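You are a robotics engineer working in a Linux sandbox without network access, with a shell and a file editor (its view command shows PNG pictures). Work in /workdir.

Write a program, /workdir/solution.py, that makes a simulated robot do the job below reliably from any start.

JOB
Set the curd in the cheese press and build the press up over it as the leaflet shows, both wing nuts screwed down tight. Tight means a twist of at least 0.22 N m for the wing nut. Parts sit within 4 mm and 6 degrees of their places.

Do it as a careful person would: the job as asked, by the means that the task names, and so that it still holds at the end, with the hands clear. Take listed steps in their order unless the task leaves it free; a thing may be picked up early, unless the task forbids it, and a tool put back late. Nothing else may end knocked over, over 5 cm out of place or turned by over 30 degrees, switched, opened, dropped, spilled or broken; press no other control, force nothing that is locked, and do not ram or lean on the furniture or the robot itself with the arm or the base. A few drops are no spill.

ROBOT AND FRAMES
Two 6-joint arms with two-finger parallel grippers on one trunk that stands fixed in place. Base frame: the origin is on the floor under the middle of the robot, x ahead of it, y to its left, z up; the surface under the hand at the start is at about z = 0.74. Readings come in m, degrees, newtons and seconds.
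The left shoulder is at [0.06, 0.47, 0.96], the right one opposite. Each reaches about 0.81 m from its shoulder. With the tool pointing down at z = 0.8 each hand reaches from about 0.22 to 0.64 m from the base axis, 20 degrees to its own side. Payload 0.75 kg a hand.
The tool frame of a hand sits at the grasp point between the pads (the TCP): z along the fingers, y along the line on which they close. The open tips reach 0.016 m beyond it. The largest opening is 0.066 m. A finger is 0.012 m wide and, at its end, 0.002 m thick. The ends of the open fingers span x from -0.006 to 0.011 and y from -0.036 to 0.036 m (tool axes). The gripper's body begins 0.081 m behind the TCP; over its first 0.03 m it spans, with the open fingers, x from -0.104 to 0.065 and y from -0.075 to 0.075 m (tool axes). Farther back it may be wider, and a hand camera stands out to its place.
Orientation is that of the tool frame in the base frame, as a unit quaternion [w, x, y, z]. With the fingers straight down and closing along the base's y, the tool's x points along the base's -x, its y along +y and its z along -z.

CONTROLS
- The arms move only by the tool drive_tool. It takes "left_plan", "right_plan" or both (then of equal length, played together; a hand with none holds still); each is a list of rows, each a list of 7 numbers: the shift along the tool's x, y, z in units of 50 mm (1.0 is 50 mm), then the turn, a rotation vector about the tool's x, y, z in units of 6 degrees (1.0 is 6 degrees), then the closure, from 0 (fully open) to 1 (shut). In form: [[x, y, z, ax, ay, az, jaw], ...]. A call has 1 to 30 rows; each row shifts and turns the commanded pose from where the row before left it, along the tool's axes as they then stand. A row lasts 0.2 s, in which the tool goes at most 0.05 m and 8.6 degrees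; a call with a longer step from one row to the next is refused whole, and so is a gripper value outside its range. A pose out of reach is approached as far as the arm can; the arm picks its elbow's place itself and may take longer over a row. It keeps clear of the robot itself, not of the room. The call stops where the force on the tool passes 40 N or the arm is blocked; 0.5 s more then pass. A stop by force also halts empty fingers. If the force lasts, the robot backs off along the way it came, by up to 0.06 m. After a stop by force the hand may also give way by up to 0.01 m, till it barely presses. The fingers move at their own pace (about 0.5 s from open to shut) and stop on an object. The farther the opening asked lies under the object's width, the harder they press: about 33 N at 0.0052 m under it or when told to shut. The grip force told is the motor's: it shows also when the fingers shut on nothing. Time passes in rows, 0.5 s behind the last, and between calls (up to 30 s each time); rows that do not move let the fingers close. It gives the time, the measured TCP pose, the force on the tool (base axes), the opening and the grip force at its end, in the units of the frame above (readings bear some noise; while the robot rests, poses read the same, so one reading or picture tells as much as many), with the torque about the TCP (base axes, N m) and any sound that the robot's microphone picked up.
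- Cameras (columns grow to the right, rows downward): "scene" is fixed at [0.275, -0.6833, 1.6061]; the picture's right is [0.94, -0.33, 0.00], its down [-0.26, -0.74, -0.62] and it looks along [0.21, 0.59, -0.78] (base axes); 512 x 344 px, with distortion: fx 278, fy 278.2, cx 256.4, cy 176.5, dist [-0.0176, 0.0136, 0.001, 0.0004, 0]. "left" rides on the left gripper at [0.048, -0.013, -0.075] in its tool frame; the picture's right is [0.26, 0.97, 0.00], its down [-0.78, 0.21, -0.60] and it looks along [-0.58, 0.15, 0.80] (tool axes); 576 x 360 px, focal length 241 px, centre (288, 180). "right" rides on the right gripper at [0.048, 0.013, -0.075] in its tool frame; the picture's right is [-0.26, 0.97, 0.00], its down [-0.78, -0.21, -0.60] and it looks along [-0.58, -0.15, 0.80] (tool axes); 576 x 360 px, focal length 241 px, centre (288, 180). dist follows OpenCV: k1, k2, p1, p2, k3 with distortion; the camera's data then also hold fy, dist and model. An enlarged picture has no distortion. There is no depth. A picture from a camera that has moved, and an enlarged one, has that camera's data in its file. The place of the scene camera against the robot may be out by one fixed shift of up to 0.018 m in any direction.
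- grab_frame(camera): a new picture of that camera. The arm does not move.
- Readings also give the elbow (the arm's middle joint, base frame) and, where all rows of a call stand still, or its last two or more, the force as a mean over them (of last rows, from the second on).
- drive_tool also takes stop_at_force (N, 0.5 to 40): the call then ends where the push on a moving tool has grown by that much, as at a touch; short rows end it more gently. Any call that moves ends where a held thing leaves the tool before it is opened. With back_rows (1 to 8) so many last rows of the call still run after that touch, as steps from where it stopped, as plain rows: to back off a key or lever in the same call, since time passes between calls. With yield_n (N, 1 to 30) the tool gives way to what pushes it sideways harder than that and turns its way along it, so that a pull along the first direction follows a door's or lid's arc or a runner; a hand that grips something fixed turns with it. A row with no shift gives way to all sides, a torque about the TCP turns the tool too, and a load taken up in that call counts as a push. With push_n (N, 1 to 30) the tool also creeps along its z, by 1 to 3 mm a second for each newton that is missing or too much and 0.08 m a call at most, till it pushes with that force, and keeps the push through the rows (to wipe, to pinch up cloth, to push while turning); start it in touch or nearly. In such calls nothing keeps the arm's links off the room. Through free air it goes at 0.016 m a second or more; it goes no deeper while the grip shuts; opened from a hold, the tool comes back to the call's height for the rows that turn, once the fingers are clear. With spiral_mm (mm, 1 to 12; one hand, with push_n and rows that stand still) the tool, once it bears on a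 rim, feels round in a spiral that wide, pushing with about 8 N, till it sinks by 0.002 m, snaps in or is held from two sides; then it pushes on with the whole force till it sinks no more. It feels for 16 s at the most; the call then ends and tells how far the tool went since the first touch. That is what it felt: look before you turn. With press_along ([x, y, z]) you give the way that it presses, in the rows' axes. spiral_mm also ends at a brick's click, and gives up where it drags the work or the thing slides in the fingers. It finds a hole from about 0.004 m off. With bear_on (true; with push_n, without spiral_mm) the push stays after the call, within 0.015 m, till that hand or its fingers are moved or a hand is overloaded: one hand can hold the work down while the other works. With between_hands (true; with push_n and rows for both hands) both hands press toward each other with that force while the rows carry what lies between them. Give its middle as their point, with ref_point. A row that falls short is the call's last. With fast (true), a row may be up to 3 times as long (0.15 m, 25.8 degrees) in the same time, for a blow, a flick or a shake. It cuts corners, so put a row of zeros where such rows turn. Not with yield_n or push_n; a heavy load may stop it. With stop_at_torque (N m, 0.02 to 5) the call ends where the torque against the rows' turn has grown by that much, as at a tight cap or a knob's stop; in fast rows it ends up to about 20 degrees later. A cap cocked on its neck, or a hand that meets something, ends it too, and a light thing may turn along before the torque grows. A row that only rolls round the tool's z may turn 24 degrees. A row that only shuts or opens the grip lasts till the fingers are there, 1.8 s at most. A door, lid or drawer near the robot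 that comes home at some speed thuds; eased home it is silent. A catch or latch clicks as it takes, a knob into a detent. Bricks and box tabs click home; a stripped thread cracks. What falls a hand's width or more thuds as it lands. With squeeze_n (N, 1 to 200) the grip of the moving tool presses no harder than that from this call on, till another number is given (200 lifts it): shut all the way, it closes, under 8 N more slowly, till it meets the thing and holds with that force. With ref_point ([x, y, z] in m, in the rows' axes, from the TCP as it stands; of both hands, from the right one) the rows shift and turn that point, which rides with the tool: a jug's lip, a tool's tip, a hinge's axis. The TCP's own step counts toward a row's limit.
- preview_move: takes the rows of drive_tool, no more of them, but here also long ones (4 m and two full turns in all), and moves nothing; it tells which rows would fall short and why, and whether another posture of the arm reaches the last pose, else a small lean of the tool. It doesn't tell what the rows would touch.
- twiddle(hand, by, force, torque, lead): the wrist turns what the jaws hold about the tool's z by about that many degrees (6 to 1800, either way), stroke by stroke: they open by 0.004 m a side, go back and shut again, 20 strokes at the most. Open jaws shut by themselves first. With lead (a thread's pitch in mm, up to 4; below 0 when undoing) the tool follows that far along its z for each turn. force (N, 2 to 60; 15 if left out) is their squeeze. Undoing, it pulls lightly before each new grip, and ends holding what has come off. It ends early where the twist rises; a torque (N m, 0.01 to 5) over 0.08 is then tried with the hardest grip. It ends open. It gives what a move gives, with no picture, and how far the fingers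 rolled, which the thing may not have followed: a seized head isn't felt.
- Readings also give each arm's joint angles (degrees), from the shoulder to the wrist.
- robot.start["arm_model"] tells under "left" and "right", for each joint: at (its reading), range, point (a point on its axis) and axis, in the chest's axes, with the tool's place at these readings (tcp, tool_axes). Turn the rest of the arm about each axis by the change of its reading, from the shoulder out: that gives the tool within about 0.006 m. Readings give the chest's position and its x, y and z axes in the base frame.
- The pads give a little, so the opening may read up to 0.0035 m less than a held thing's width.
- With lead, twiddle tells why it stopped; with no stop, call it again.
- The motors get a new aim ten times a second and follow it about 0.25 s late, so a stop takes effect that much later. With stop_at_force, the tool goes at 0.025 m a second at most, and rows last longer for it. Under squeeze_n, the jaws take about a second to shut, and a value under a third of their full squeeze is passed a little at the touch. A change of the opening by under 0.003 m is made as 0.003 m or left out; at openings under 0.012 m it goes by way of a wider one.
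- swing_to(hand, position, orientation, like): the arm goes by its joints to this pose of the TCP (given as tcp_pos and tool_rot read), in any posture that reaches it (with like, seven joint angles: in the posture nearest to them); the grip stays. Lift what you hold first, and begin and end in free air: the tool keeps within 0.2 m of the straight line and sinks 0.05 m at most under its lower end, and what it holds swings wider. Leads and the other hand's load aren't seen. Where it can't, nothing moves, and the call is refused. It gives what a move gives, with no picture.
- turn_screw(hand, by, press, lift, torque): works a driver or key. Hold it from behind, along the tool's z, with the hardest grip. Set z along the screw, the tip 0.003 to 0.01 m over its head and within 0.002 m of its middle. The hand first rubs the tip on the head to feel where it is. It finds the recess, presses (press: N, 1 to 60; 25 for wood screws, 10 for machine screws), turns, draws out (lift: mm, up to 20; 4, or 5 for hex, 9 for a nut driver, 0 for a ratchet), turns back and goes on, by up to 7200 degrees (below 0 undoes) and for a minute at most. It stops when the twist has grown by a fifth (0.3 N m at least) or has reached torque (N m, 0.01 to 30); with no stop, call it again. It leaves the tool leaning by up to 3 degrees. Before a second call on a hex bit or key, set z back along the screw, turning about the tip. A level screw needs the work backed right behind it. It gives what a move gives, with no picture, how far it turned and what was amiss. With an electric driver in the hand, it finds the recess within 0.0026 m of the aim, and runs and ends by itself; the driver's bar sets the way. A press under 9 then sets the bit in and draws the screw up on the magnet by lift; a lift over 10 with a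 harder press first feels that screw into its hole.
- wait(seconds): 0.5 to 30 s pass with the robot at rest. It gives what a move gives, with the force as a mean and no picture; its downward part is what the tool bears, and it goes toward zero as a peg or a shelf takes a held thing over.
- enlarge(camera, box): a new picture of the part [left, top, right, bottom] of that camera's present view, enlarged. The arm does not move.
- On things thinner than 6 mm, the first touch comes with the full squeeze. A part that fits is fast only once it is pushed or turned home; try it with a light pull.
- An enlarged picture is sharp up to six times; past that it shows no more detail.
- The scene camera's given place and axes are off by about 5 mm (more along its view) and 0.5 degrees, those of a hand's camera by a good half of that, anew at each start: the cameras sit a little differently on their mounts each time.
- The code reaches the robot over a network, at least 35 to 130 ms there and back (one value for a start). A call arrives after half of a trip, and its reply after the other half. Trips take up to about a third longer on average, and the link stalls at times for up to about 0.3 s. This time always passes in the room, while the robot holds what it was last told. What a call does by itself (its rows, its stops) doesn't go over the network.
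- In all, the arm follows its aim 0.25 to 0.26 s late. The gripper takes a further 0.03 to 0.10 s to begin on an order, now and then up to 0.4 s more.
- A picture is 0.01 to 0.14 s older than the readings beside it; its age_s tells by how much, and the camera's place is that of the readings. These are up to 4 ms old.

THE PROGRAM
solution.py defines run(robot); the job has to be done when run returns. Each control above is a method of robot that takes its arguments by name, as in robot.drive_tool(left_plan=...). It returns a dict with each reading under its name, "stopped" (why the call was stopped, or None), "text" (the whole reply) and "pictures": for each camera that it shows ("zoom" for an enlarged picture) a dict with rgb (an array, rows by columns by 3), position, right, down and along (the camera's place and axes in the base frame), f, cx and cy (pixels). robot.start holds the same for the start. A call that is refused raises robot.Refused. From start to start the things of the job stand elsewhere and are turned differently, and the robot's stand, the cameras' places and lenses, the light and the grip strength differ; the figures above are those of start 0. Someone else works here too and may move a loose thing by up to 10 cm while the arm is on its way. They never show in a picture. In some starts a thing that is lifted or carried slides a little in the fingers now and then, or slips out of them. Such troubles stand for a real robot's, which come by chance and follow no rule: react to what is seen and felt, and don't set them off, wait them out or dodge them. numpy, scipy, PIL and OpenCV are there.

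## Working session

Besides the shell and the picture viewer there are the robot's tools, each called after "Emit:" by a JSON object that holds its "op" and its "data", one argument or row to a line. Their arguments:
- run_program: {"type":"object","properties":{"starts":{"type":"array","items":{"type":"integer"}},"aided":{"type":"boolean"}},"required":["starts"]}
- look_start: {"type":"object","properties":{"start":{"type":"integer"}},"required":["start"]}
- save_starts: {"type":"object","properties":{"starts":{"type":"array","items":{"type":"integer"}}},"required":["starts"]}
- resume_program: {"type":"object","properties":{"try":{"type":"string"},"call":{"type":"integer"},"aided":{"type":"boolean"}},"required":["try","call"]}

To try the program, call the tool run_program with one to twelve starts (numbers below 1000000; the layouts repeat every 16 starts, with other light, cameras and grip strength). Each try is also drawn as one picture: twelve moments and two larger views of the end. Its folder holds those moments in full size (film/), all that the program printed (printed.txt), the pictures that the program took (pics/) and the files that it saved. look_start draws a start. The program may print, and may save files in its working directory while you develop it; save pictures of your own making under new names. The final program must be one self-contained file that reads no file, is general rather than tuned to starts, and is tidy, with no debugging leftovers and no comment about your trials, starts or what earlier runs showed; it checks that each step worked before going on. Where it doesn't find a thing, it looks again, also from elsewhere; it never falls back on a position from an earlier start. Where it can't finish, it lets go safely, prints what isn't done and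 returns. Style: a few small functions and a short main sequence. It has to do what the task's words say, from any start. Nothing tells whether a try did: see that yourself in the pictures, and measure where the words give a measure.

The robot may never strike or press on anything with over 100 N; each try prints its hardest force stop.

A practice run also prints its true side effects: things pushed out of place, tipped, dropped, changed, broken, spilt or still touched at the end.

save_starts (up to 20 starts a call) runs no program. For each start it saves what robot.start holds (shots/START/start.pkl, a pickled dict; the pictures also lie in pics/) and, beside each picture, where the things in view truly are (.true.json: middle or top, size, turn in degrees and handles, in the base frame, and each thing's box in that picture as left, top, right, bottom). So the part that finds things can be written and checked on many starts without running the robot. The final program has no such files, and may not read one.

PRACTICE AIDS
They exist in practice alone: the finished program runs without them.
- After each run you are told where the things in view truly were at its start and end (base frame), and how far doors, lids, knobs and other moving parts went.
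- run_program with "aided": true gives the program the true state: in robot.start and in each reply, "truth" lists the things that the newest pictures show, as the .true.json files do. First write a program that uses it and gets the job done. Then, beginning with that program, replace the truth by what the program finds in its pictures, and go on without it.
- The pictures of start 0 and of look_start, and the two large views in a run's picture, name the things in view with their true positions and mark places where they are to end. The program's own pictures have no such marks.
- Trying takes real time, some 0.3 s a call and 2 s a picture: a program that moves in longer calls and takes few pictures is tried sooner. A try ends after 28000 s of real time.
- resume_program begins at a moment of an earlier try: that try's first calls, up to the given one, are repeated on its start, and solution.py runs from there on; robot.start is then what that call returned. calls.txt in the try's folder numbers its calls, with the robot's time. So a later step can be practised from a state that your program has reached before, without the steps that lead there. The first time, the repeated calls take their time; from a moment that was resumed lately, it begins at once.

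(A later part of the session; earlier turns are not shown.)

```bash
cd /workdir; cat src/h_move.py src/k_pull.py
```

```text
# ---------------------------------------------------------------- moving and looking

class Bench:
    """The arms and all that is known to stand on the table."""

    def __init__(self, robot):
        self.robot, self.arms, self.things, self.base = robot, [Arm(robot, side) for side in SHOULDERS], [], None
        self.tries = collections.Counter()

    def other(self, arm):
        return self.arms[1 - self.arms.index(arm)]

    def around(self, arm):
        return self.things + self.other(arm).body()

    def all(self, kind):
        return [thing for thing in self.things if thing.kind == kind]

    def keep_above(self, height):
        """Has the arms travel above whatever may stand unseen, up to this height over the table."""
        for arm in self.arms:
            arm.floor = TABLE + height

    def move_press(self, pose):
        """Notes a new pose of the base, and so of all that is fitted to it."""
        motion = on_table(pose) @ inverse(self.base.pose)
        for thing in self.things:
            if thing.fitted:
                thing.pose = motion @ thing.pose


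def on_table(pose):
    return shift(*place_of(pose)[:2], TABLE) @ turn(Z, heading(pose))


def travel(bench, arm, poses):
    """Takes the tool to the first of the poses that has a clear way, the slower the narrower that is. Gives that pose."""
    for pose, margin in itertools.product(poses, (0.03, 0.017, 0.009)):
        way = route(arm, angles_for(arm.shoulder, pose), bench.around(arm), margin)
        if way is not None:
            if not arm.drive(np.repeat(way, 2, axis=0), 1.2 * margin):
                raise Trouble(f"the {arm.side} arm was stopped on its way")
            return pose
    raise Trouble(f"the {arm.side} arm found no clear way")


def raise_hand(arm, rise):
    arm.drive(angles_for(arm.shoulder, np.array([shift(0, 0, part) @ arm.pose for part in np.linspace(0, rise, 6)[1:]])), 0.02)


def park(bench, arm):
    if length(place_of(arm.rest - arm.pose)) > 0.03:
        travel(bench, arm, [arm.rest])


def go(bench, arm, poses):
    """Travels when the other arm has made room."""
    park(bench, bench.other(arm))
    return travel(bench, arm, poses)


def vantages(arm, points, things, distances, slopes, count):
    """Tool poses, unlike each other, from which the camera sees most of the points past the things.
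    It looks down on them from within the given distances and slopes (degrees)."""
    tries = 4000
    slope, compass = np.radians(CHANCE.uniform((slopes[0], 0), (slopes[1], 360), (tries, 2))).T
    along = -np.c_[np.cos(slope) * np.cos(compass), np.cos(slope) * np.sin(compass), np.sin(slope)]
    right, away = unit(np.cross(along, CHANCE.normal(size=(tries, 3)))), CHANCE.uniform(*distances, tries)
    cameras = np.tile(np.eye(4), (tries, 1, 1))
    cameras[:, :3] = np.stack([right, np.cross(along, right), along, points.mean(0) - along * away[:, None]], -1)
    tools = cameras @ inverse(camera_mount(arm.side) @ turn(X, 14))
    angles = angles_for(arm.shoulder, tools)
    costs, chosen = strain(angles) + 2 * away + np.maximum(abs(angles[:, 0]) - 50, 0) / 15, []
    fit = np.flatnonzero(np.isfinite(costs))
    if len(fit):
        covered = screened(things, np.tile(points, (len(fit), 1)), np.repeat(cameras[fit, :3, 3], len(points), 0), MM)
        costs[fit] += np.where(room(arm, angles[fit], things) > 0.04, 6 * covered.reshape(len(fit), -1).mean(1), np.inf)
    while len(chosen) < count and np.isfinite(costs.min()):
        chosen.append(costs.argmin())
        costs += np.exp(-length((angles - angles[chosen[-1]]) / 120) ** 2) + 4 * np.exp(-2 * length(along - along[chosen[-1]]) ** 2)
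    return tools[chosen]


def nearest_arm(bench, point):
    return min(bench.arms, key=lambda arm: length(arm.shoulder - point))


def look(bench, arm, points):
    """An enlarged view of the points."""
    view = arm.view(points)
    view.screens += [STAND, *bench.around(arm)]
    return view


def views_of(bench, *things, margin=0.02):
    """Close views of each of the things from two sides. The first of them is seen best."""
    first, views = things[0], []
    arm, near = nearest_arm(bench, place_of(first.pose)), 0.16 + 0.5 * length(np.subtract(*bounds(first.solids)))
    tools = vantages(arm, points_on(first), without(bench.around(arm), first), (near, near + 0.25), (35, 85), 6)
    for side in (1, 0):
        go(bench, arm, tools[side::2])
        views += [look(bench, arm, corners_of(thing, margin)) for thing in things[::-1]]
    return views


# ---------------------------------------------------------------- taking and setting down

def tools_for(bench, arm, thing, pose, backs, rise, grip):
    """The easiest tool poses that have a part in the grip at the pose."""
    around = bench.things if pose is thing.pose else without(bench.things, thing)
    (costs,), (tools,) = holding_costs(arm, thing.kind, pose, backs, rise, around, [grip])
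    return tools[np.argsort(costs)[:min(np.isfinite(costs).sum(), 5)]]


def present_grip(arm):
    return Grip(inverse(arm.load[1]), arm.opening, arm.opening + 0.011, 0)


def right_side_up(arm):
    """Takes a spring that is held upside down to be the right way up."""
    thing, held = arm.load
    if thing.pose[2, 2] < -0.9:
        thing.pose, arm.load = thing.pose @ SPRING_FLIP, (thing, held @ SPRING_FLIP)


def carry(bench, arm, pose, depth, rise):
    """Brings the load to rise above a pose or a look-alike of it, in which it can go on down by the depth. Gives that pose."""
    tools = tools_for(bench, arm, arm.load[0], shift(0, 0, -depth) @ pose, NEARLY, depth + rise, present_grip(arm))
    tool = go(bench, arm, shift(0, 0, depth + rise) @ tools)
    right_side_up(arm)
    pose = shift(0, 0, -rise) @ tool @ arm.load[1]
    look_at_load(bench, arm, 1.5, (0, -10, 10))
    return pose


def come_near(bench, arm, thing, tools):
    """Brings the hand just short of one of the tool poses at a part, looking at the part on the way. Gives the corrected pose."""
    tool = go(bench, arm, tools @ shift(0, 0, -BACK)) @ shift(0, 0, BACK)
    for back in (0.02, 0.012):
        score, pose = locate(thing, [thing.pose], [look(bench, arm, corners_of(thing, 0.012))], spread_of(3, 0.7, 0.5, 4))
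        if score < 0.8 * LEAST_MATCH[thing.kind]:
            raise lost(thing)
        if thing.kind not in ("bar", "nut"):
            pose = pose @ turn(Z, -step_between(np.eye(4), inverse(thing.pose) @ pose)[5])
        tool, thing.pose = pose @ inverse(thing.pose) @ tool, pose
        arm.settle(tool @ shift(0, 0, -back), 1.5 * MM)
    return tool


def take(bench, arm, thing, grip):
    """Grips a part."""
    arm.grip(grip.opening)
    tool = come_near(bench, arm, thing, tools_for(bench, arm, thing, thing.pose, APPROACH, lift_for(thing, bench.things), grip))
    if not arm.glide([tool @ shift(0, 0, MM)], 0.003, learn=0) and length(place_of(tool - arm.pose)) > 6 * MM:
        raise lost(thing, "cannot be reached")
    off = step_between(np.eye(4), inverse(tool) @ arm.pose) * [1, 0, 1, 0, 1, 0]
    arm.grip(0, squeeze_n=200)
    if abs(arm.opening - grip.width + 1.5 * MM) > 3.5 * MM:
        let_go(arm, grip.opening, LIFT)
        raise lost(thing, "was missed by the fingers")
    arm.load = thing, inverse(grip.pose @ nudged(np.eye(4), off))
    thing.pose = arm.pose @ arm.load[1]


def lift(bench, arm):
    """Lifts the load clear of what it lay on."""
    thing, goal = arm.load[0], shift(0, 0, lift_for(arm.load[0], bench.things) + 0.005) @ arm.pose
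    if not any(arm.glide([goal]) and place_of(goal - arm.pose)[2] < 0.012 for _ in range(3)):
        let_go(arm, present_grip(arm).opening, LIFT)
        raise lost(thing, "does not come free")


def let_go(arm, opening, rise):
    arm.load = None
    arm.grip(opening)
    raise_hand(arm, rise)


def set_down(bench, arm, pose):
    """Puts the load on the table."""
    thing, pose = arm.load[0], carry(bench, arm, pose, 0, LIFT)
    arm.settle(shift(0, 0, 6 * MM) @ pose @ inverse(arm.load[1]), 1.5 * MM)
    arm.glide([pose @ inverse(arm.load[1])], 0.003, learn=0)
    let_go(arm, present_grip(arm).opening, LIFT)
    thing.pose = pose


def look_at_load(bench, arm, slip, swings=(0,)):
    """Measures how the part has shifted (by about slip, in mm), swung or slid down between the fingers. Gives its match."""
    thing, axes, pads = arm.load[0], arm.pose[:3, :3], arm.pose @ shift(0.0037, 0, 0.012)
    shifts, spins = axes * [slip, 0.4, slip] * MM, axes * [1, 5, 1]
    spread = np.block([[shifts, np.cross(np.radians(spins.T), place_of(thing.pose - pads)).T], [0 * spins, spins]])
    guesses = [shift(0, 0, -sunk * slip * MM) @ pads @ turn(Y, swing) @ inverse(pads) @ thing.pose
               for sunk in (0, 2.5, 5) for swing in swings]
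    score, pose = locate(thing, guesses, [look(bench, arm, corners_of(thing, 0.01))], spread)
    if score > 0.25:
        thing.pose, arm.load = pose, (thing, inverse(arm.pose) @ pose)
    return score


# ---------------------------------------------------------------- pulling things within reach

# Pulled by a rod or a hole at one end, a thing follows like a trailer whose axle lies so far behind that.
TRAILS, EASY_REACH, MOST_REACH = {"base": 0.267, "bar": 0.15}, 0.545, 0.59


def farther_rod(base):
    """How far the remoter rod stands from the shoulder that is nearest to it."""
    rods = apply(base, np.outer((ROD_X, -ROD_X), MM * X))
    return max(min(length((rod - shoulder)[:2]) for shoulder in SHOULDERS.values()) for rod in rods)


def trailed(thing, end, way):
    """The thing's poses while one end (1 or -1) is pulled along the way."""
    poses = [thing.pose]
    for _ in range(12):
        rod, axle = apply(poses[-1], np.outer((ROD_X * MM, ROD_X * MM - TRAILS[thing.kind]), end * X))
        along = unit(rod + way / 12 - axle)
        poses.append(shift(*rod + way / 12 - ROD_X * MM * along) @ turn(Z, math.degrees(math.atan2(*end * along[1::-1]))))
    return poses


def rod_grip(bench, end, poses):
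    """The arm and the tool's pose with which the rod is most easily pulled as the base goes through the poses; or None.
    It is best for a finger to push the rod, as friction hardly holds it."""
    rods, choices = [apply(pose, np.array([end * ROD_X, 0, 62]) * MM) for pose in poses], []
    for arm in bench.arms:
        tools = np.array([turn(Z, bearing(arm, rods[0]) + swing) @ turn(Y, 180 - lean) @ shift(-3.7 * MM, 0, -5 * MM)
                          for swing in range(-45, 46, 15) for lean in (45, 55, 65)])
        costs = 2 * len(poses) * (1 - abs(tools[:, :3, 1] @ unit(rods[-1] - rods[0])))
        for rod, pose in zip(rods, poses):
            motion = pose @ inverse(poses[0])
            things = [Thing(thing.kind, motion @ thing.pose) if thing.fitted else thing for thing in bench.things]
            costs += tool_costs(arm, shift(*rod) @ tools, 0.036, APPROACH, 0, things)
        choices += [(-cost, arm, shift(*rods[0]) @ tool) for cost, tool in zip(costs, tools) if np.isfinite(cost)]
    return best(choices)[0][1:] if choices else None


def plan_pull(bench):
    """The best clear pull that leaves both rods within easy reach: the rod's end, its way, the arm and its pose."""
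    def awkward(base):
        return abs(base[1, 3]) + 10 * max(farther_rod(base) - EASY_REACH + 0.02, 0)

    loose, pulls = [thing for thing in bench.things if not thing.fitted], []
    plate = outer_points("base")[outer_points("base")[:, 2] < 0.03]
    for end, compass, far in itertools.product((1, -1), range(0, 360, 10), np.arange(0.03, 0.3, 0.015)):
        way = apply(turn(Z, compass), far * X)
        poses = trailed(bench.base, end, way)
        gain = awkward(bench.base.pose) - awkward(poses[-1]) - 0.3 * far
        if farther_rod(poses[-1]) < EASY_REACH and gain > 0.04 and apply(poses[-1], plate)[:, 0].min() > 0.21:
            pulls.append((gain, end, way, poses))
    for _, end, way, poses in best(pulls, len(pulls)):
        gap = gaps(np.array([apply(pose, plate) for pose in poses]), 0, loose)
        grip = gap.min() > min(gap[0] - 2 * MM, 0.015) and rod_grip(bench, end, poses[::3])
        if grip:
            return end, way, *grip
    return None


def pull_press(bench, end, way, arm, tool):
    """Pulls a rod along the way, making up for what the arm gives, and measures where the press has got to."""
    arm.grip(0.036)
    go(bench, arm, [tool @ shift(0, 0, -BACK)])
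    arm.settle(tool @ shift(0, 0, -0.02), 2 * MM)
    arm.glide([tool], 0.006, learn=0)
    arm.grip(0, squeeze_n=200)
    if any(arm.opening > 3 * MM and arm.glide([shift(*way) @ tool], 0.006, learn=0) for _ in range(8)):
        arm.glide([shift(*2 * way - place_of(arm.pose - tool)) @ tool], 0.006, learn=0)
    arm.glide([arm.pose], learn=0)
    bench.move_press(trailed(bench.base, end, place_of(arm.pose - tool) * [1, 1, 0])[-1])
    arm.grip(0.05)
    arm.glide([arm.pose @ shift(0, 0, -BACK)])
    if not examine(bench, bench.base):
        raise Trouble("the base is not where it was")


def bring_within_reach(bench):
    """If a rod is too far off for screwing, pulls the press nearer as soon as there is room for that."""
    if farther_rod(bench.base.pose) > MOST_REACH:
        for pull in itertools.islice(iter(lambda: plan_pull(bench), None), 6):
            pull_press(bench, *pull)


def plan_drag(bench, bar):
    """The best clear drag after which a bar can be gripped: the arm, its pose with a fingertip's corner in a hole, and the way."""
    others, drags = without(bench.things, bar), []
    hooks = np.array([turn(Z, spin) @ turn(Y, 180 + lean) @ shift(-corner * MM, 0, -16 * MM)
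                      for spin in range(0, 360, 15) for lean, corner in ((35, -1.3), (-40, 8.7))])
    for end, compass, far in itertools.product((1, -1), range(0, 360, 20), (0.06, 0.1, 0.14)):
        way, tools = apply(turn(Z, compass), far * X), shift(*apply(bar.pose, np.array([end * ROD_X, 0, 18]) * MM)) @ hooks
        poses = trailed(bar, end, way)
        gap = gaps(np.array([apply(pose, outer_points("bar")) for pose in poses]), 0, others)
        if gap.min() > min(gap[0], 0.01) - 2 * MM and poses[-1][0, 3] > 0.25:
            there = costs_at(bench.arms, "bar", poses[-1], APPROACH, LIFT, others).min() + 5 * far
            for arm in bench.arms:
                costs = there + sum(tool_costs(arm, shift(*part * way) @ tools, 0, APPROACH, 0, others) for part in (0, 0.5, 1))
                drags += [(-cost, arm, tool, way) for cost, tool in zip(costs, tools) if np.isfinite(cost)]
    return [drag[1:] for drag in best(drags)]


def drag_bar(bench, bar):
    """Hooks a bar that no hand can grip by one of its holes, bears on it lightly and drags it to a freer place."""
    for arm, tool, way in plan_drag(bench, bar):
        arm.grip(0)
        tool = come_near(bench, arm, bar, tool[None])
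        arm.glide([shift(0, 0, 3 * MM) @ tool], 0.003, learn=0)
        unloaded = arm.force[2]
        for depth in np.arange(2, 16, 1.5) * MM:
            if not arm.glide([shift(0, 0, -depth) @ tool], 0.003, learn=0) or arm.force[2] > unloaded + 6:
                break
        arm.glide([shift(*way - depth * Z) @ tool], 0.003, learn=0)
        raise_hand(arm, BACK)
```

```bash
cd /workdir; cat src/i_fit.py src/j_nuts.py src/z_main.py
```

```text
# ---------------------------------------------------------------- building the press

# A part's place on the base (mm): along the rods' line, the height of its foot, how much higher that may be,
# and the height at which it meets its guide. The rods thicken at the ledge, where parts may catch.
Step = collections.namedtuple("Step", "kind x foot slack entry guide")
STEPS = [Step("dish", 0, 26, 3, 35, "base"), Step("hoop", 0, 30, 2.5, 35, "dish"), Step("follower", 0, 78, 4, 105, "hoop"),
         Step("block", 0, 92, 4, 110, "follower"), Step("bar", 0, 137, 8, ROD_TOP, "base"),
         *(Step("spring", x, 155, 8, ROD_TOP, "base") for x in (ROD_X, -ROD_X)), Step("bar", 0, 195, 6, ROD_TOP, "base"),
         *(Step("washer", x, 213, 6, ROD_TOP, "base") for x in (ROD_X, -ROD_X)),
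         *(Step("nut", x, 223, 4, ROD_TOP, "base") for x in (ROD_X, -ROD_X))]
HOVER, PECK, LEDGE = 20, 7, 206
LEEWAY = np.array([1.5 * MM, 1.5 * MM, 0, 0, 0, 0.8])


def at_height(bench, step, height):
    """The part's pose on its way to its place, with its foot at the height (mm). It uses its play to keep to the middle."""
    guide = bench.all(step.guide)[0].pose
    spot = apply(guide, step.x * MM * X) + np.clip(place_of(bench.base.pose - guide), -0.6 * MM, 0.6 * MM)
    return shift(*spot[:2], TABLE + height * MM) @ turn(Z, heading(bench.base.pose))


def safely_in(step):
    """The height (mm) from which a part finds its place by itself."""
    return max(step.foot, LEDGE - PECK if step.foot < LEDGE < step.entry else step.entry - 10)


def foot_height(thing):
    """How high (mm) the highest point of an upright part's foot is."""
    low, high = bounds(thing.solids)
    middle = (low + high) / 2
    return (apply(thing.pose, middle)[2] - middle[2] + length(thing.pose[2, :2] * high[:2]) - TABLE) / MM


def peepholes(bench, arm, points):
    """Two choices of tool poses, near the present one, from which the camera looks down on the points past the load."""
    (thing, held), across = arm.load, (0, -0.02, 0.02, -0.04, 0.04, -0.07, 0.07)
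    poses = np.array([shift(*by) @ arm.pose for by in itertools.product(across, across, (0, 0.02, 0.045))])
    angles, sights = angles_for(arm.shoulder, poses), unit((poses @ camera_mount(arm.side))[:, :3, 3] - points.mean(0))
    costs = 0.2 * strain(angles) + np.where(room(arm, angles, bench.things) > 0.01, 0, np.inf)
    costs += 6 * length(poses[:, :3, 3] - place_of(arm.pose)) - sights[:, 2]
    for index, pose in enumerate(poses):
        camera = pose @ camera_mount(arm.side)
        eye, local = place_of(camera), apply(inverse(camera), points)
        seen = (abs(FOCAL * local[:, :2]) < 0.45 * FRAME * local[:, 2:]).all(1)
        seen &= ~hidden(thing.solids, pose @ held, points, eye, 3 * MM) & ~hidden(fingers(arm.opening), pose, points, eye, 3 * MM)
        costs[index] -= 3 * seen.mean()
    apart = 2 * np.exp(-(length(sights - sights[costs.argmin()]) / 0.45) ** 2)
    return [poses[np.argsort(choice)[:min(np.isfinite(costs).sum(), 3)]] for choice in (costs + apart, costs)]


def find_mouth(bench, arm, step):
    """Brings the load over its guide and looks at that; a nut's guide is the rod's end together with the washer on it.
    Gives the part's pose where it is to meet the guide."""
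    thing, guide, views = arm.load[0], bench.all(step.guide)[0], []
    ignored = [thing, guide]
    if step.kind == "nut":
        guide, ignored = Thing("rod's end", at_height(bench, step, 0)), ignored + bench.all("washer")
    mouth = carry(bench, arm, at_height(bench, step, step.entry), (step.entry - safely_in(step)) * MM, HOVER * MM)
    points = apply(guide.pose, outer_points(guide.kind))
    points = points[gaps(points[:, None], 0, [Thing(thing.kind, mouth)]) < 0.022]
    points = points[gaps(points[:, None], 0, without(bench.things, *ignored)) > 0]
    for tools in peepholes(bench, arm, points):
        go(bench, arm, tools)
        views.append(look(bench, arm, np.r_[points + 8 * MM, points - 8 * MM]))
        views[-1].screens = [copy.copy(thing), *without(views[-1].screens, *ignored)]
    score, pose = locate(guide, [guide.pose], views, spread_of(2.5, 1, 0.01, 0.01 if step.x else 0.3))
    if score < 0.2:
        raise Trouble(f"the {guide.kind} is not where it was")
    mouth = pose @ inverse(guide.pose) @ mouth
    go(bench, arm, [shift(0, 0, HOVER * MM) @ mouth @ inverse(arm.load[1])])
    if look_at_load(bench, arm, 1) < 0.25:
        raise Trouble(f"the {thing.kind} is not to be seen in the hand")
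    return mouth


def holding_at(arm, pose):
    """The tool's pose that has the load at the pose; at the end of the arm's reach, with the load leaning a little."""
    axis = unit(np.cross(place_of(pose) - arm.shoulder, Z))
    tools = np.array([nudged(pose, np.r_[0, 0, 0, lean * axis]) @ inverse(arm.load[1]) for lean in range(12)])
    return tools[np.minimum(angles_for(arm.shoulder, tools)[:, 2], 15).argmax()]


def seat(bench, arm, step, mouth):
    """Works the load down its guide as far as the hand has room. Where it binds, it is pushed harder.
    Where it catches, it is lifted and tried a little off the middle of the play that it has shown."""
    def tool_at(level):
        return holding_at(arm, nudged(shift(0, 0, (level - step.entry) * MM) @ mouth, wanted + lead))

    def middle():
        return (np.min(offs[-8:], 0) + np.max(offs[-8:], 0)) / 2 if offs else 0

    thing, lead, offs, bias = arm.load[0], np.zeros(6), [], (place_of(mouth)[2] - TABLE) / MM - step.entry
    others, height = without(bench.things, thing), min(foot_height(thing), step.entry)
    inside = height < step.entry
    for peck in range(30):
        wanted, push = middle() + CHANCE.normal(0, (0.7 if offs else min(0.1 * peck, 0.8 if step.kind == "bar" else 1.3)) * LEEWAY), PECK
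        if inside:
            arm.glide([tool_at(height + 4)], 0.003, learn=0)
        else:
            arm.settle(tool_at(step.entry + 4))
        while push <= 4 * PECK:
            before = min(height, step.entry)
            tool = tool_at(max(before - PECK * (step.entry > LEDGE > before + 5), step.foot + 4) - push)
            if before < safely_in(step) + 3 and np.isinf(tool_costs(arm, tool[None], present_grip(arm).opening, EXACTLY, 0, others)):
                return
            stuck = not arm.glide([tool], 0.003, learn=0)
            look_at_load(bench, arm, 0.5)
            height, off = foot_height(thing) - bias, step_between(mouth, thing.pose) * (LEEWAY > 0)
            if height < step.foot + step.slack + 0.1 * peck:
                return
            inside = height < step.entry - (14 if step.kind == "spring" else 3.5)
            if inside and step.kind == "spring" and length(off[:2]) > 8 * MM:
                raise Trouble("the spring went down beside its rod")
            lead = np.clip(lead - 0.4 * (off - wanted), -LEEWAY, LEEWAY)
            if stuck or height > before - 2.5:
                push += PECK if inside and not stuck and not -4 < height - LEDGE < 2.5 else np.inf
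            if inside:
                offs.append(off)
                wanted = middle()
    if not inside:
        raise Trouble(f"the {thing.kind} did not go in")


def release(bench, arm, rise):
    """Lets go of a part on its guide. The fingers open as wide as there is room for, so that it sinks freely."""
    others, openings = without(bench.things, arm.load[0]), np.minimum(arm.opening + np.array([0.03, 0.02]), 0.066)
    roomy = np.isfinite(tool_costs(arm, np.array([arm.pose] * 2), openings + 6 * MM, EXACTLY, rise, others))
    let_go(arm, max([*openings[roomy], present_grip(arm).opening]), rise)


def sight_on_press(bench, thing, guesses):
    """Measures the press anew, and a part on it."""
    views, before = views_of(bench, thing, bench.base), bench.base.pose
    score, pose = locate(bench.base, [before], views[::2], spread_of(3, 1, 0.01, 1.5))
    if score < 0.25:
        raise Trouble("the base is not where it was")
    score, seen = locate(thing, pose @ inverse(before) @ guesses, views[1::2], spread_of(1.5, 2, 2, 6))
    bench.move_press(pose)
    if score < max(0.9 * LEAST_MATCH[thing.kind], 0.3):
        raise lost(thing, "is not to be seen on the press")
    thing.pose = on_table(pose) @ inverse(pose) @ seen


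def on_guide(bench, step, thing, height):
    """Whether a part is upright on the step's guide, with its foot below the height (mm)."""
    off = length(place_of(thing.pose - at_height(bench, step, 0))[:2])
    return off < 4 * MM and tilt(thing.pose) < 12 and step.foot - 6 < foot_height(thing) < height


def sits(bench, step, thing):
    return on_guide(bench, step, thing, step.foot + step.slack + 0.5)


def upright(thing, height):
    """The part's pose if it stood upright where it is, with its foot at the height (mm)."""
    return shift(*place_of(thing.pose)[:2], TABLE + height * MM) @ turn(Z, heading(thing.pose))


def check_seat(bench, thing, step):
    """Makes sure that a part that has been let go sits in its place."""
    heights = np.r_[np.arange(step.foot, foot_height(thing) + 5, 8), foot_height(thing)]
    over = at_height(bench, step, 0) @ turn(Z, heading(thing.pose) - heading(bench.base.pose))
    thing.pose, thing.lost = shift(0, 0, step.foot * MM) @ over, False
    sight_on_press(bench, thing, np.array([shift(0, 0, height * MM) @ over for height in heights]))
    if not sits(bench, step, thing):
        raise Trouble(f"the {thing.kind} does not sit in its place")
    thing.pose, thing.fitted = upright(thing, step.foot), True


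def plan_step(bench, step):
    """The part to take for a step, the arm and the grip for it, and where to put it first; None if into its place."""
    goal, across = at_height(bench, step, safely_in(step)), at_height(bench, step._replace(x=-step.x), safely_in(step))
    loose = [thing for thing in bench.all(step.kind) if not thing.fitted]
    for thing in sorted(loose, key=lambda thing: length(place_of(thing.pose - goal)) - 0.9 * length(place_of(thing.pose - across))):
        move = next_move(bench.arms, thing, goal, (step.entry - safely_in(step) + HOVER) * MM, bench.things, bench.tries[step])
        if move:
            bench.tries[step] += 1
            return thing, *move
    if step.kind == "bar":
        drag_bar(bench, thing)
    raise lost(thing, "lies where no hand can take it to its place")


def put_on(bench, arm, step, mouth):
    """Puts the load on its guide and sees that it sits. It may also get there by slipping out of the fingers."""
    thing = arm.load[0]
    try:
        seat(bench, arm, step, mouth)
        release(bench, arm, max(step.entry + HOVER - foot_height(thing), HOVER) * MM)
    except Trouble:
        if arm.load:
            raise
        let_go(arm, arm.opening + 0.012, (step.entry + HOVER - foot_height(thing)) * MM)
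    check_seat(bench, thing, step)


def fit_part(bench, step):
    """Takes a part to its place on the press, by way of the table if the grip has to change."""
    for thing in bench.all(step.kind):
        if not thing.fitted and sits(bench, step, thing):
            return check_seat(bench, thing, step)
    for _ in range(5):
        thing, arm, grip, stopover = plan_step(bench, step)
        begun = on_guide(bench, step, thing, step.entry - 8)
        take(bench, arm, thing, grip)
        if begun and stopover is None:
            right_side_up(arm)
            return put_on(bench, arm, step, upright(thing, step.entry))
        lift(bench, arm)
        if stopover is None:
            return put_on(bench, arm, step, find_mouth(bench, arm, step))
        set_down(bench, arm, stopover)
        if not examine(bench, thing):
            raise lost(thing)
    raise Trouble(f"the {step.kind} does not come to lie so that it can be taken to its place")


# ---------------------------------------------------------------- screwing the nuts down

# The half-open fingers push the wings round like a pin spanner. The twist read includes up to 0.2 N m of friction.
SPANNER, CLEAR_OF_WINGS, WING_LEAD, STROKE_END = 0.024, 0.056, 31, 120
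TWIST_STOP, TWIST_READ, PITCH, WASHER_TOP = 0.4, 0.6, 1.25, 216


def bearing(arm, point):
    x, y, _ = point - arm.shoulder
    return math.degrees(math.atan2(y, x))


def spanner_pose(arm, foot, lean, spin):
    """The tool's pose with its fingertips on either side of a nut's hub."""
    return (shift(*foot + 16 * MM * Z) @ turn(Z, bearing(arm, foot)) @ turn(Y, 180 - lean) @ turn(Z, spin)
            @ shift(-2.7 * MM, 0, -7 * MM))


def spanner_arm(arms, foot):
    """The arm that reaches a nut with the least lean, and that lean; None if none does."""
    for lean, arm in itertools.product((0, 4, 8, 12, 15), arms):
        if angles_for(arm.shoulder, spanner_pose(arm, foot, lean, 0))[2] > 28:
            return arm, lean
    return None


def look_at_nut(bench, arm, nut):
    """The nut's pose as the hand over it sees it."""
    view = look(bench, arm, corners_of(nut, 0.01)).of(bench.base)
    score, pose = locate(nut, [nut.pose @ turn(Z, angle) for angle in (0, -15, 15)], [view], spread_of(1.2, 1.5, 0.3, 8))
    if score < 0.3:
        raise Trouble("a nut is not to be seen on its rod")
    return shift(*place_of(pose)) @ turn(Z, heading(pose))


def twist_home(arm):
    """Leans on the wings a little harder each time. Tells whether the nut stood the whole twist."""
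    for lead in (1.5, 2, 2.5, 3, 3, 3, 3):
        arm.drive([arm.angles + [0, 0, 0, 0, 0, lead]], 0.02, learn=0)
        if arm.torque[2] > TWIST_READ:
            return True
    return False


def stroke(bench, arm, nut, lean):
    """Turns a nut by up to half a turn. Tells whether it has come tight."""
    seen = look_at_nut(bench, arm, nut)
    foot = place_of(seen)
    start = (bearing(arm, foot) - heading(seen) - 70 + 160) % 180 - 160
    poses = np.array([spanner_pose(arm, foot, lean, spin) for spin in np.linspace(start, STROKE_END, 16)])
    arm.drive(angles_for(arm.shoulder, poses[:1]), 0.03)
    arm.settle(poses[0], 1.2 * MM)
    arm.grip(SPANNER)
    tight = not arm.glide(poses[1:], learn=0, stop_at_torque=TWIST_STOP) and twist_home(arm)
    turned = max(arm.angles[5] - start - 70 + WING_LEAD, 0)
    nut.pose = shift(0, 0, -turned / 360 * PITCH * MM) @ nut.pose @ turn(Z, heading(seen) - heading(nut.pose) - turned)
    arm.drive([arm.angles - [0, 0, 0, 0, 0, 12]], 0.02, learn=0)
    arm.grip(CLEAR_OF_WINGS)
    return tight


def sight_nut(bench, nut):
    """Measures a nut on its rod. Gives its height (mm) over the place where its washer belongs."""
    sight_on_press(bench, nut, np.array([nut.pose @ turn(Z, angle) for angle in range(0, 180, 20)]))
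    return foot_height(nut) - WASHER_TOP


def turn_nut(bench, nut, strokes):
    """Gives a nut so many strokes at the most. Tells whether it has come tight."""
    reach = spanner_arm(bench.arms, place_of(nut.pose))
    if not reach:
        raise Trouble("a nut is out of reach")
    arm, lean = reach
    arm.grip(CLEAR_OF_WINGS)
    go(bench, arm, [shift(0, 0, 0.03) @ spanner_pose(arm, place_of(nut.pose), lean, spin) for spin in (90, 0, -90)])
    tight = any(stroke(bench, arm, nut, lean) for _ in range(strokes))
    raise_hand(arm, LIFT)
    return tight


def run_down(bench, nut):
    """Runs a nut down to its washer."""
    for _ in range(3):
        gap = sight_nut(bench, nut)
        if gap < 2.5:
            return
        turn_nut(bench, nut, round(2 * (gap - 0.7) / PITCH))
    raise Trouble("a nut does not go down its rod")


def tighten(bench, nuts):
    """Works the nuts by turns, so that the bars stay level, until each has stood the twist with the other tight."""
    results = []
    for nut in 6 * nuts:
        gap = sight_nut(bench, nut)
        results.append(turn_nut(bench, nut, 3) and abs(gap) < 3.5)
        if sum(results[-3:]) == 3:
            return
    raise Trouble("the nuts do not come tight")


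# ---------------------------------------------------------------- the job

def put_aside(bench, arm):
    """Frees a hand: what it holds goes onto the table, and it withdraws."""
    if arm.load:
        thing = arm.load[0]
        raise_hand(arm, lift_for(thing, bench.things))
        for pose in resting_places(thing.kind, without(bench.things, thing)):
            if len(tools_for(bench, arm, thing, pose, NEARLY, LIFT, present_grip(arm))):
                set_down(bench, arm, pose)
                thing.lost = not examine(bench, thing)
                return
        raise Trouble(f"there is no room to put the {thing.kind} down")
    if length(place_of(arm.rest - arm.pose)) > 0.03:
        raise_hand(arm, max(min(TABLE + TALLEST + 0.05 - place_of(arm.pose)[2], 0.1), 0))


def withdraw(bench):
    for arm in bench.arms:
        put_aside(bench, arm)
    for arm in bench.arms:
        park(bench, arm)


def recover(bench):
    """Frees the hands, measures the press again and looks for the parts that have gone astray, nearby first."""
    for arm in bench.arms:
        put_aside(bench, arm)
    places = [place_of(thing.pose) for thing in bench.things if thing.lost and not thing.fitted]
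    spots = [np.r_[place[:2], TABLE] for place in places]
    bench.things = [thing for thing in bench.things if thing.fitted or not thing.lost]
    bench.keep_above(PARTS_HEIGHT)
    if not examine(bench, bench.base):
        raise Trouble("the base is not where it was")
    for board in bench.all("board"):
        if any(length(place - middle_of(board)) < 0.2 for place in places):
            examine(bench, board)
    step = STEPS[min(sum(thing.fitted for thing in bench.things), len(STEPS)) - 1]
    hunches = [Thing(step.kind, at_height(bench, step, height)) for height in sorted({step.foot, max(min(step.entry, LEDGE), step.foot)})
               if any(length(place - place_of(at_height(bench, step, step.entry))) < 0.12 for place in places)]
    nearby = [tile for tile in TILES if any(length(tile - spot) < 0.2 for spot in spots)]
    survey(bench, 2 * spots + places, nearby, TILES, TILES, hunches=hunches)


def persist(bench, action, *arguments, remedy=recover):
    """Does something, and after each mishap tries the remedy and begins again."""
    for attempt in range(ATTEMPTS):
        try:
            if attempt:
                remedy(bench)
            return action(bench, *arguments)
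        except Trouble:
            if attempt == ATTEMPTS - 1:
                raise


def get_bearings(bench):
    """Finds the tall things and measures the arms against the press's base."""
    bench.keep_above(TALLEST)
    withdraw(bench)
    find_tall_things(bench)
    bench.keep_above(PARTS_HEIGHT)
    for arm in bench.arms:
        arm.sightings = []
    for arm in bench.arms:
        measure_arm(bench, arm)
    measure_leaflet(bench)


def take_stock(bench):
    persist(bench, get_bearings, remedy=withdraw)
    persist(bench, survey, TILES, TILES)


def run(robot):
    bench, doing = Bench(robot), "finding the parts"
    try:
        take_stock(bench)
        for step in STEPS:
            doing = f"fitting a {step.kind}"
            persist(bench, fit_part, step)
            persist(bench, bring_within_reach)
        doing = "screwing the nuts down"
        for nut in bench.all("nut"):
            persist(bench, run_down, nut)
        persist(bench, tighten, bench.all("nut"))
    except (Trouble, robot.Refused) as trouble:
        print(f"Not done from {doing} on: {trouble}.")
    for arm in bench.arms:
        try:
            put_aside(bench, arm)
            park(bench, arm)
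        except (Trouble, robot.Refused) as trouble:
            print(f"The {arm.side} hand could not withdraw: {trouble}.")
```

```bash
cd /workdir; cat src/h_survey.py src/c_scan.py
```

```text
# ---------------------------------------------------------------- finding the things

COUNTS = {"board": 1, "dish": 1, "hoop": 1, "follower": 1, "bar": 2, "block": 1, "washer": 2, "spring": 2, "nut": 2}
SMALL = ("washer", "spring", "nut")
LEAST_MATCH = collections.defaultdict(lambda: 0.45, base=0.35, leaflet=0.35, board=0.35, bar=0.55, spring=0.29, nut=0.36)
BEYOND_DOUBT = 1.33  # times the least match
TILES = np.array([(x, y, TABLE) for y in np.arange(-0.5, 0.51, 0.2) for x in (0.28, 0.46, 0.63)])
TILE = np.array(list(itertools.product((-0.15, 0, 0.15), (-0.15, 0, 0.15), [0.03])))
PARTS_HEIGHT, TALLEST, ATTEMPTS = 0.08, 0.27, 8


def may_rest(thing, things):
    """Whether the thing is clear of the others, and lies on the table or on one of them."""
    lowered = apply(thing.pose, np.r_[skin_points(thing.kind), [0 * Z]]) - 5 * MM * Z
    borne = lowered[:, 2].min() < TABLE + MM or gaps(lowered, 0, things) < MM
    apart = all(length(middle_of(thing) - middle_of(other)) > 12 * MM for other in things if other.kind != "base")
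    return borne and apart and gaps(apply(thing.pose, outer_points(thing.kind)), 0, things) > -3.5 * MM


def settled(thing, things):
    """The likeliest pose of a thing that was seen at about this one: level if it nearly is, and just touching what bears it."""
    if thing.kind == "board":
        return on_table(thing.pose)
    pose = shift(*place_of(thing.pose)) @ turn(Z, heading(thing.pose)) if thing.kind in SMALL and tilt(thing.pose) < 13 else thing.pose
    rises = np.arange(6, -6.1, -0.5) * MM
    points = apply(pose, skin_points(thing.kind)) + rises[:, None, None] * Z
    first_touch = np.argmax(np.minimum(gaps(points, 0, things), points[..., 2].min(1) - TABLE) < 0.25 * MM)
    return shift(0, 0, rises[first_touch]) @ pose if first_touch and thing.kind in SMALL else pose


def pick_out(mosaic, kind, things, count, odd=False):
    """What may be things of the kind, beside the known ones, with their matches: the best first."""
    heights, found, guesses = levels(things, mosaic.area) if kind in COUNTS and kind != "board" else [TABLE], [], []
    for index, family in enumerate(stances(kind, odd)):
        poses = [pose for height in heights for pose in mosaic.candidates(kind, family, height, 150)]
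        fitting = ((score, index > 0, Thing(kind, pose)) for score, pose in best(poses, len(poses)) if may_rest(Thing(kind, pose), things))
        guesses += itertools.islice(fitting, 2 if odd and index else count)
    for _, leaning, thing in [guess for group in (False, True) for guess in best([guess for guess in guesses if guess[1] == group], count)]:
        shares, views = zip(*best([(view.shows(points_on(thing)).mean(), view) for view in mosaic.views], 4))
        score, thing.pose = locate(thing, [thing.pose], views, spread_of(mosaic.pitch / MM, 1 + odd, 8 if leaning else 3, 5), 2)
        found.append((score * min(shares[0] / 0.7, 1) * may_rest(thing, things), thing))
    return best(found, count)


def close_finds(bench, thing, kinds):
    """What things of the kinds seem to lie at about a thing's place, from close up, and how many times their least match they have."""
    size = length(np.subtract(*bounds(thing.solids)))
    others = [other for other in without(bench.things, thing) if not (thing.fitted and other.fitted)]
    views = [view.of(thing) for view in views_of(bench, thing, margin=0.02 + 0.05 * size)]
    mosaic = Mosaic(views, corners_of(thing, 0.04 + 0.2 * size), max(1.2 * MM, size / 150))
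    score, pose = locate(thing, [thing.pose], views, spread_of(4, 2, 5, 6))
    fits = [(score, Thing(thing.kind, pose)), *(fit for kind in kinds for fit in pick_out(mosaic, kind, others, 5, odd=True))]
    for _, other in fits:
        other.pose = settled(other, others)
    return [((score - 3 * max(length(middle_of(other) - middle_of(thing)) - size, 0)) / LEAST_MATCH[other.kind], other) for score, other in fits]


def examine(bench, thing):
    """Measures a known thing from close up, though it may have been shifted or lie otherwise. Tells whether it is there."""
    clearness, seen = best(close_finds(bench, thing, [thing.kind]))[0]
    if clearness > 1 and thing is bench.base:
        bench.move_press(seen.pose if abs(step_between(thing.pose, seen.pose)[5]) < 90 else seen.pose @ turn(Z, 180))
    elif clearness > 1:
        thing.pose = seen.pose
    return clearness > 1


def scene_view(bench, points):
    picture, camera = bench.robot.grab_frame(camera="scene")["pictures"]["scene"], np.eye(4)
    camera[:3] = np.transpose([picture[name] for name in ("right", "down", "along", "position")])
    view = enlarged(bench.robot, "scene", camera, picture["f"], np.array(picture["rgb"].shape[1::-1]), points)
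    view.screens = [STAND, *bench.arms[0].body(), *bench.arms[1].body()]
    return view


def overviews(bench):
    """Views of the whole table: by turns the scene camera's, and a hand's from high above."""
    points = np.array(list(itertools.product((0.25, 0.5, 0.8), (-0.55, 0, 0.25), (TABLE, TABLE + TALLEST))))
    for arm in 3 * bench.arms:
        yield scene_view(bench, points)
        go(bench, arm, vantages(arm, points, [], (0.45, 0.7), (40, 85), 3))
        yield look(bench, arm, points)


def spot_leaflet(views, middle, reach, pitch):
    """The score and the pose, within reach of the middle, with which the four sides of the leaflet's face best suit the views."""
    face, steps, fits = SHAPES["leaflet"][0].corners[[0, 3, 5, 2]], np.arange(-reach, reach, pitch), []
    points, spots = np.linspace(face, np.roll(face, 1, 0), 18, axis=1), middle + list(itertools.product(steps[abs(steps) < 0.25], steps, [0]))
    masks = [view.shows(view.eye + 0.9 * view.ray(view.pixels()), 4).astype(np.float32) for view in views]
    for stance in (turn(Z, yaw) for yaw in range(-120, -59, 2)):
        total = count = 0
        for view, mask in zip(views, masks):
            pixels, blur = view.project(spots[:, None, None] + apply(stance, points)), 0.6 * pitch * view.focal / length(view.eye - middle)
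            seen, normals = sample(mask, pixels), unit(pixels[:, :, -1:] - pixels[:, :, :1])[..., ::-1] * [1, -1]
            total, count = total + view.agreement(pixels, normals, blur) * seen, count + seen
        scores = np.sqrt(np.maximum((total / np.maximum(count, 1)).mean(-1), 0)).mean(-1) ** 2
        fits.append((scores.max(), shift(*spots[scores.argmax()]) @ stance))
    return best(fits)[0]


def find_tall_things(bench):
    """Finds the press's base and the leaflet roughly. The more views there have been, the less clear the best of them need be."""
    bases, leaflets = [], []
    for count, view in enumerate(overviews(bench)):
        leaflets.append(spot_leaflet([view], np.array([0.7, 0, TABLE]), 0.6, 0.008))
        leaflet_match, pose = best(leaflets)[0]
        leaflet = Thing("leaflet", shift(-0.025) @ pose)
        bases += pick_out(Mosaic([view], TABLE_TOP, 5 * MM), "base", [leaflet], 12)
        base_match, base = best([(score * may_rest(base, [leaflet]), base) for score, base in bases])[0]
        if min(base_match, leaflet_match) > 0.36 - 0.01 * count:
            bench.things, bench.base, base.pose, base.fitted = [base, leaflet], base, on_table(base.pose), True
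            return
    raise Trouble("the press's base or the leaflet is not to be found")


def measure_leaflet(bench):
    """Measures the leaflet from close up. Till then it is taken to stand somewhat nearer than it seemed."""
    leaflet = bench.all("leaflet")[0]
    views = [view.of(leaflet) for _ in range(2) for view in views_of(bench, leaflet, margin=0.06)]
    score, pose = spot_leaflet(views, place_of(leaflet.pose) + 0.025 * X, 0.08, 0.004)
    if score < LEAST_MATCH["leaflet"]:
        raise Trouble("the leaflet is not where it seemed")
    leaflet.pose = pose


def missing(bench):
    return [kind for kind, count in COUNTS.items() if len(bench.all(kind)) < count]


def tile_view(bench, spot):
    arm = nearest_arm(bench, spot)
    go(bench, arm, vantages(arm, spot + TILE, bench.around(arm), (0.3, 0.45), (50, 90), 3))
    return look(bench, arm, spot + TILE)


def leads(bench, mosaic, kind):
    """What may be a missing thing: by its shape, or for a small one by any sign that something lies there."""
    fits = [thing for score, thing in pick_out(mosaic, kind, bench.things, 14)[:5] if score > 0.75 * LEAST_MATCH[kind]]
    yield from fits[:2]
    if kind in SMALL:
        for _, spot in itertools.islice(busy_spots(mosaic.views, bench.things), 6):
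            yield Thing("nut", shift(*spot - 8 * MM * Z))
    yield from fits[2:]


def adopt(bench, views, finds, least):
    """Takes the finds that are clear enough for missing things, the clearest first."""
    for clearness, thing in best(finds, len(finds)):
        if clearness > least and thing.kind in missing(bench) and may_rest(thing, bench.things):
            bench.things.append(thing)
            for view in views:
                view.screens.append(thing)


def survey(bench, *rounds, hunches=()):
    """Looks at the hunches and then at rounds of spots until all parts are found, and follows up each lead from close up.
    Doubtful finds count only in the last rounds."""
    views, finds, tried = [], [], []
    bench.keep_above(PARTS_HEIGHT)
    for thing in (thing for thing in hunches if thing.kind in missing(bench)):
        finds += close_finds(bench, thing, [thing.kind])
        adopt(bench, views, finds, BEYOND_DOUBT)
    for index, spots in enumerate(rounds):
        if not missing(bench) or not len(spots):
            continue
        views += [tile_view(bench, spot) for spot in spots]
        mosaic = Mosaic(views, TABLE_TOP, 2 * MM)
        for kind in (kind for kind in COUNTS if kind in missing(bench)):
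            kinds = SMALL if kind in SMALL else [kind]
            for thing in itertools.takewhile(lambda _: kind in missing(bench), leads(bench, mosaic, kind)):
                new = not any(kind in others and length(middle_of(thing) - spot) < 0.015 for others, spot in tried)
                if new and gaps(middle_of(thing)[None], 0, bench.things) > 0:
                    tried.append((kinds, middle_of(thing)))
                    finds += close_finds(bench, thing, kinds)
                    adopt(bench, views, finds, BEYOND_DOUBT)
        adopt(bench, views, finds, min(1 + 0.12 * (len(rounds) - 1 - index), BEYOND_DOUBT))
    if missing(bench):
        raise Trouble(f"a {missing(bench)[0]} is not to be found")
    bench.keep_above(0)


def measure_arm(bench, arm):
    """Calibrates an arm and its camera on its own fingers and on the press's base."""
    base, count = bench.base, 0
    for opening in (0.04, 0.05, 0.066):
        arm.grip(opening)
        view = arm.view(apply(arm.pose, np.array(list(itertools.product((-15, 15), (-50, 50), (-10, 30)))) * MM))
        score, pose, knowledge = sight_fingers(view, arm.pose, arm.opening)
        if score > 0.35:
            note_sighting(arm, view, pose, knowledge, False)
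    for tool in vantages(arm, points_on(base), bench.around(arm), (0.27, 0.45), (35, 85), 16):
        if count < 10:
            go(bench, arm, [tool, arm.pose])
            view = look(bench, arm, corners_of(base, 0.04 if count < 2 else 0.01)).of(base)
            score, pose, knowledge = sight_base(view, base.pose, 7 if count < 3 else 3)
            if score > 0.48:
                note_sighting(arm, view, pose, knowledge, True)
                base.pose, count = calibrate([other for other in bench.arms if other.sightings], base.pose), count + 1
    if count < 5:
        raise Trouble(f"the {arm.side} camera does not find the base")


# ---------------------------------------------------------------- searching the table

TABLE_TOP = np.array([(0.14, -0.64), (0.78, 0.64)])
WOODEN = ("board", "base", "bar")


class Mosaic:
    """The edges that some views show, laid on level planes over the table."""

    def __init__(self, views, area, pitch):
        self.views, self.pitch, self.layers = views, pitch, {}
        self.area = np.array([np.min(area, 0), np.max(area, 0)])[:, :2]
        self.low, self.size = self.area[0], ((self.area[1] - self.area[0]) / pitch).astype(int)
        self.fields = [self.levelled(view) for view in views]

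    def levelled(self, view):
        """The view's edges as they would run on a level plane, and where its screens leave the table in sight."""
        pixels, grain = view.pixels(), view.grain @ [1, 1j]
        normals = np.stack([np.sqrt(grain).real, np.sqrt(grain).imag], -1)
        normals = np.dstack([normals, -(normals * (pixels - view.centre)).sum(-1) / view.focal]) @ view.camera[:2, :3].T
        grain = abs(grain) * (unit(normals) @ [1, 1j]) ** 2
        rays = view.ray(pixels[3::6, 3::6])
        spots = view.eye + rays * (TABLE + 0.03 - view.eye[2]) / np.minimum(rays[..., 2:], -0.1)
        seen = cv2.resize(view.shows(spots, 0).astype(np.float32), view.size)
        blur = 0.6 * self.pitch * view.focal / np.median(length(spots - view.eye))
        return cv2.GaussianBlur((np.dstack([grain.real, grain.imag, 1 + 0 * seen]) * seen[..., None]).astype(np.float32), (0, 0), blur)

    def layer(self, level):
        """The edges on the plane that lies so many pitches above the table: row after row, twice over."""
        if level not in self.layers:
            plane = np.c_[np.eye(4, 2) * self.pitch, [*self.low, TABLE + level * self.pitch, 1]]
            total = np.zeros((*self.size[::-1], 3), np.float32)
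            for view, field in zip(self.views, self.fields):
                lens = np.c_[np.eye(3, 2) * view.focal, [*view.centre, 1]]
                total += cv2.warpPerspective(field, lens @ inverse(view.camera)[:3] @ plane, self.size,
                                             flags=cv2.WARP_INVERSE_MAP + cv2.INTER_LINEAR)
            self.layers[level] = np.tile((total[..., :2] / (total[..., 2:] + 0.3)).reshape(-1, 2).T, 2).copy()
        return self.layers[level]

    def scores(self, kind, stance, height):
        """How well a thing's level edges, as seen from above, suit each spot of a plane at the height."""
        groups = [(((points + (height - TABLE) * Z) / self.pitch).round().astype(int), grains) for points, grains in level_edges(kind, *stance)]
        return math.prod(self.agreement(*group) for group in groups) ** (1 / len(groups))

    def agreement(self, cells, grains):
        total = np.zeros(self.size.prod(), np.float32)
        for (x, y, level), grain in zip(cells, grains / abs(grains).sum()):
            start = (y * self.size[0] + x) % len(total)
            for edges, share in zip(self.layer(level), (grain.real, grain.imag)):
                cv2.scaleAdd(edges[start:start + len(total)], share, total, total)
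        return np.maximum(total, 0).reshape(self.size[::-1])

    def candidates(self, kind, stances, height, count):
        """The likeliest poses of a thing on a plane at the height, each in one of the stances."""
        top, choice = np.zeros(self.size[::-1], np.float32), np.zeros(self.size[::-1], int)
        for index, stance in enumerate(stances):
            scores = self.scores(kind, stance, height)
            choice[scores > top], top = index, np.maximum(scores, top)
        peaks = best([(top[y, x], x, y) for y, x in np.argwhere((top == ndimage.maximum_filter(top, 7)) & (top > 0))], count)
        return [(score, shift(*self.low + self.pitch * np.array([x, y]), height) @ resting(kind, *stances[choice[y, x]]))
                for score, x, y in peaks]


@functools.cache
def resting(kind, yaw, lean=0, roll=0):
    """A thing's pose on a level plane in a stance: upright, or leaning with its middle over the origin."""
    pose = turn(Z, yaw) @ turn(Y, lean) @ turn(Z, roll) @ shift(*-np.mean(bounds(SHAPES[kind]), axis=0))
    return shift(0, 0, -apply(pose, edge_points(kind))[:, 2].min()) @ pose if lean else turn(Z, yaw)


@functools.cache
def level_edges(kind, *stance):
    """Points on the edges that a thing shows from above, and how they run there. In two groups: lengthwise and across."""
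    solids, pose = SHAPES[kind], resting(kind, *stance)
    spacing = max(2 * MM, length(np.subtract(*bounds(solids))) / 25)
    marked = MARKS.get(kind, solids) if tilt(pose) > 45 else solids
    edges = [edge for solid in marked for edge in solid.edges(apply(inverse(pose), 9 * Z), spacing)]
    points, ways = (np.concatenate(part) for part in zip(*edges))
    points, ways = apply(pose, points), ways @ pose[:3, :3].T
    weights = sum(1.0 - hidden(solids, pose, points, Z + 0.4 * side, -0.1 * MM) for side in (X, -X, Y, -Y))
    keep = (weights > 1) & (abs(ways[:, 2]) < 0.7)
    points, grains = points[keep], -weights[keep] * (unit(ways[keep, :2]) @ [1, 1j]) ** 2
    lengthwise = ((grains * np.conj(grains.sum() + 1e-3)).real > 0) | (marked is not solids)
    return [(points[group], grains[group]) for group in (lengthwise, ~lengthwise) if group.any()]


def stances(kind, odd=False):
    """Families of the stances (yaw, lean, roll) in which a thing may rest: the usual ones, or also those propped on something."""
    yaws = {"base": range(0, 180, 3), "leaflet": range(0, 180, 3), "board": range(0, 360, 3), "bar": range(0, 180, 2),
            "nut": range(0, 180, 15)}.get(kind, [0])
    leans = {"block": [(90, 0)], "spring": [(90, 0)], "nut": [(90, -20), (90, 0), (90, 20)]}.get(kind, [])
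    if odd:
        leans = {"spring": [(90, 0), (70, 0), (50, 0)], "washer": [(20, 0), (40, 0)],
                 "nut": itertools.product((70, 90, 110, 130), (-44, -22, 0, 22, 44))}.get(kind, leans)
    return [[(yaw,) for yaw in yaws], *([(yaw, *lean) for yaw in range(0, 360, 12)] for lean in leans)]


def clutter(view):
    """For each pixel: how many clear edges of all directions lie round it, and how much of that ground is free.
    The screens' edges do not count, and only the broad faces of wooden ones are free."""
    far = view.eye + view.ray(view.pixels()[2::4, 2::4]).reshape(-1, 3)
    taken = screened([thing for thing in view.screens if thing.kind not in WOODEN], far, view.eye, 4 * MM)
    for thing in view.screens:
        for solid in thing.solids if thing.kind in WOODEN else ():
            taken |= hidden([solid], thing.pose, far, view.eye, 2.5 * MM) > hidden([solid], thing.pose, far, view.eye, -3.5 * MM)
    free = cv2.resize(np.float32(~taken).reshape(view.size[1] // 4, -1), view.size)[..., None]
    grain, blur = view.grain * length(view.grain)[..., None] ** 3 * free, 0.008 * view.focal / (view.eye[2] - TABLE)
    busy = cv2.GaussianBlur(length(grain), (0, 0), blur) - length(cv2.GaussianBlur(grain, (0, 0), blur))
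    return np.dstack([busy, cv2.GaussianBlur(free, (0, 0), blur)])


def busy_spots(views, things):
    """Places on the table or on the things at which something else seems to lie, with scores: the clearest first."""
    grid = np.array(list(itertools.product(*(np.arange(*ends, 5 * MM) for ends in TABLE_TOP.T), [0])))
    spots = np.concatenate([grid[(gaps(grid[:, None] + (level - MM) * Z, 0, things) < 0) | (level == TABLE)] + (level + 8 * MM) * Z
                            for level in levels(things, TABLE_TOP)])
    spots, total = spots[gaps(spots[:, None], 0, things) > 4 * MM], 0
    for view in views:
        total += view.shows(spots)[:, None] * sample(clutter(view), view.project(spots))
    scores = total[:, 0] / (total[:, 1] + 0.5)
    while scores.max() > 0:
        spot = spots[scores.argmax()]
        yield scores.max(), spot
        scores[length(spots - spot) < 0.025] = 0


def levels(things, area):
    """The heights of the table and of the wooden things' tops that reach into an area."""
    tops = [apply(thing.pose, solid.corners) for thing in things if thing.kind in WOODEN for solid in thing.solids if isinstance(solid, Block)]
    near = [top for top in tops if (top.max(0)[:2] > area[0]).all() and (top.min(0)[:2] < area[1]).all()]
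    return sorted({TABLE, *(round(top[:, 2].max(), 3) for top in near)})
```

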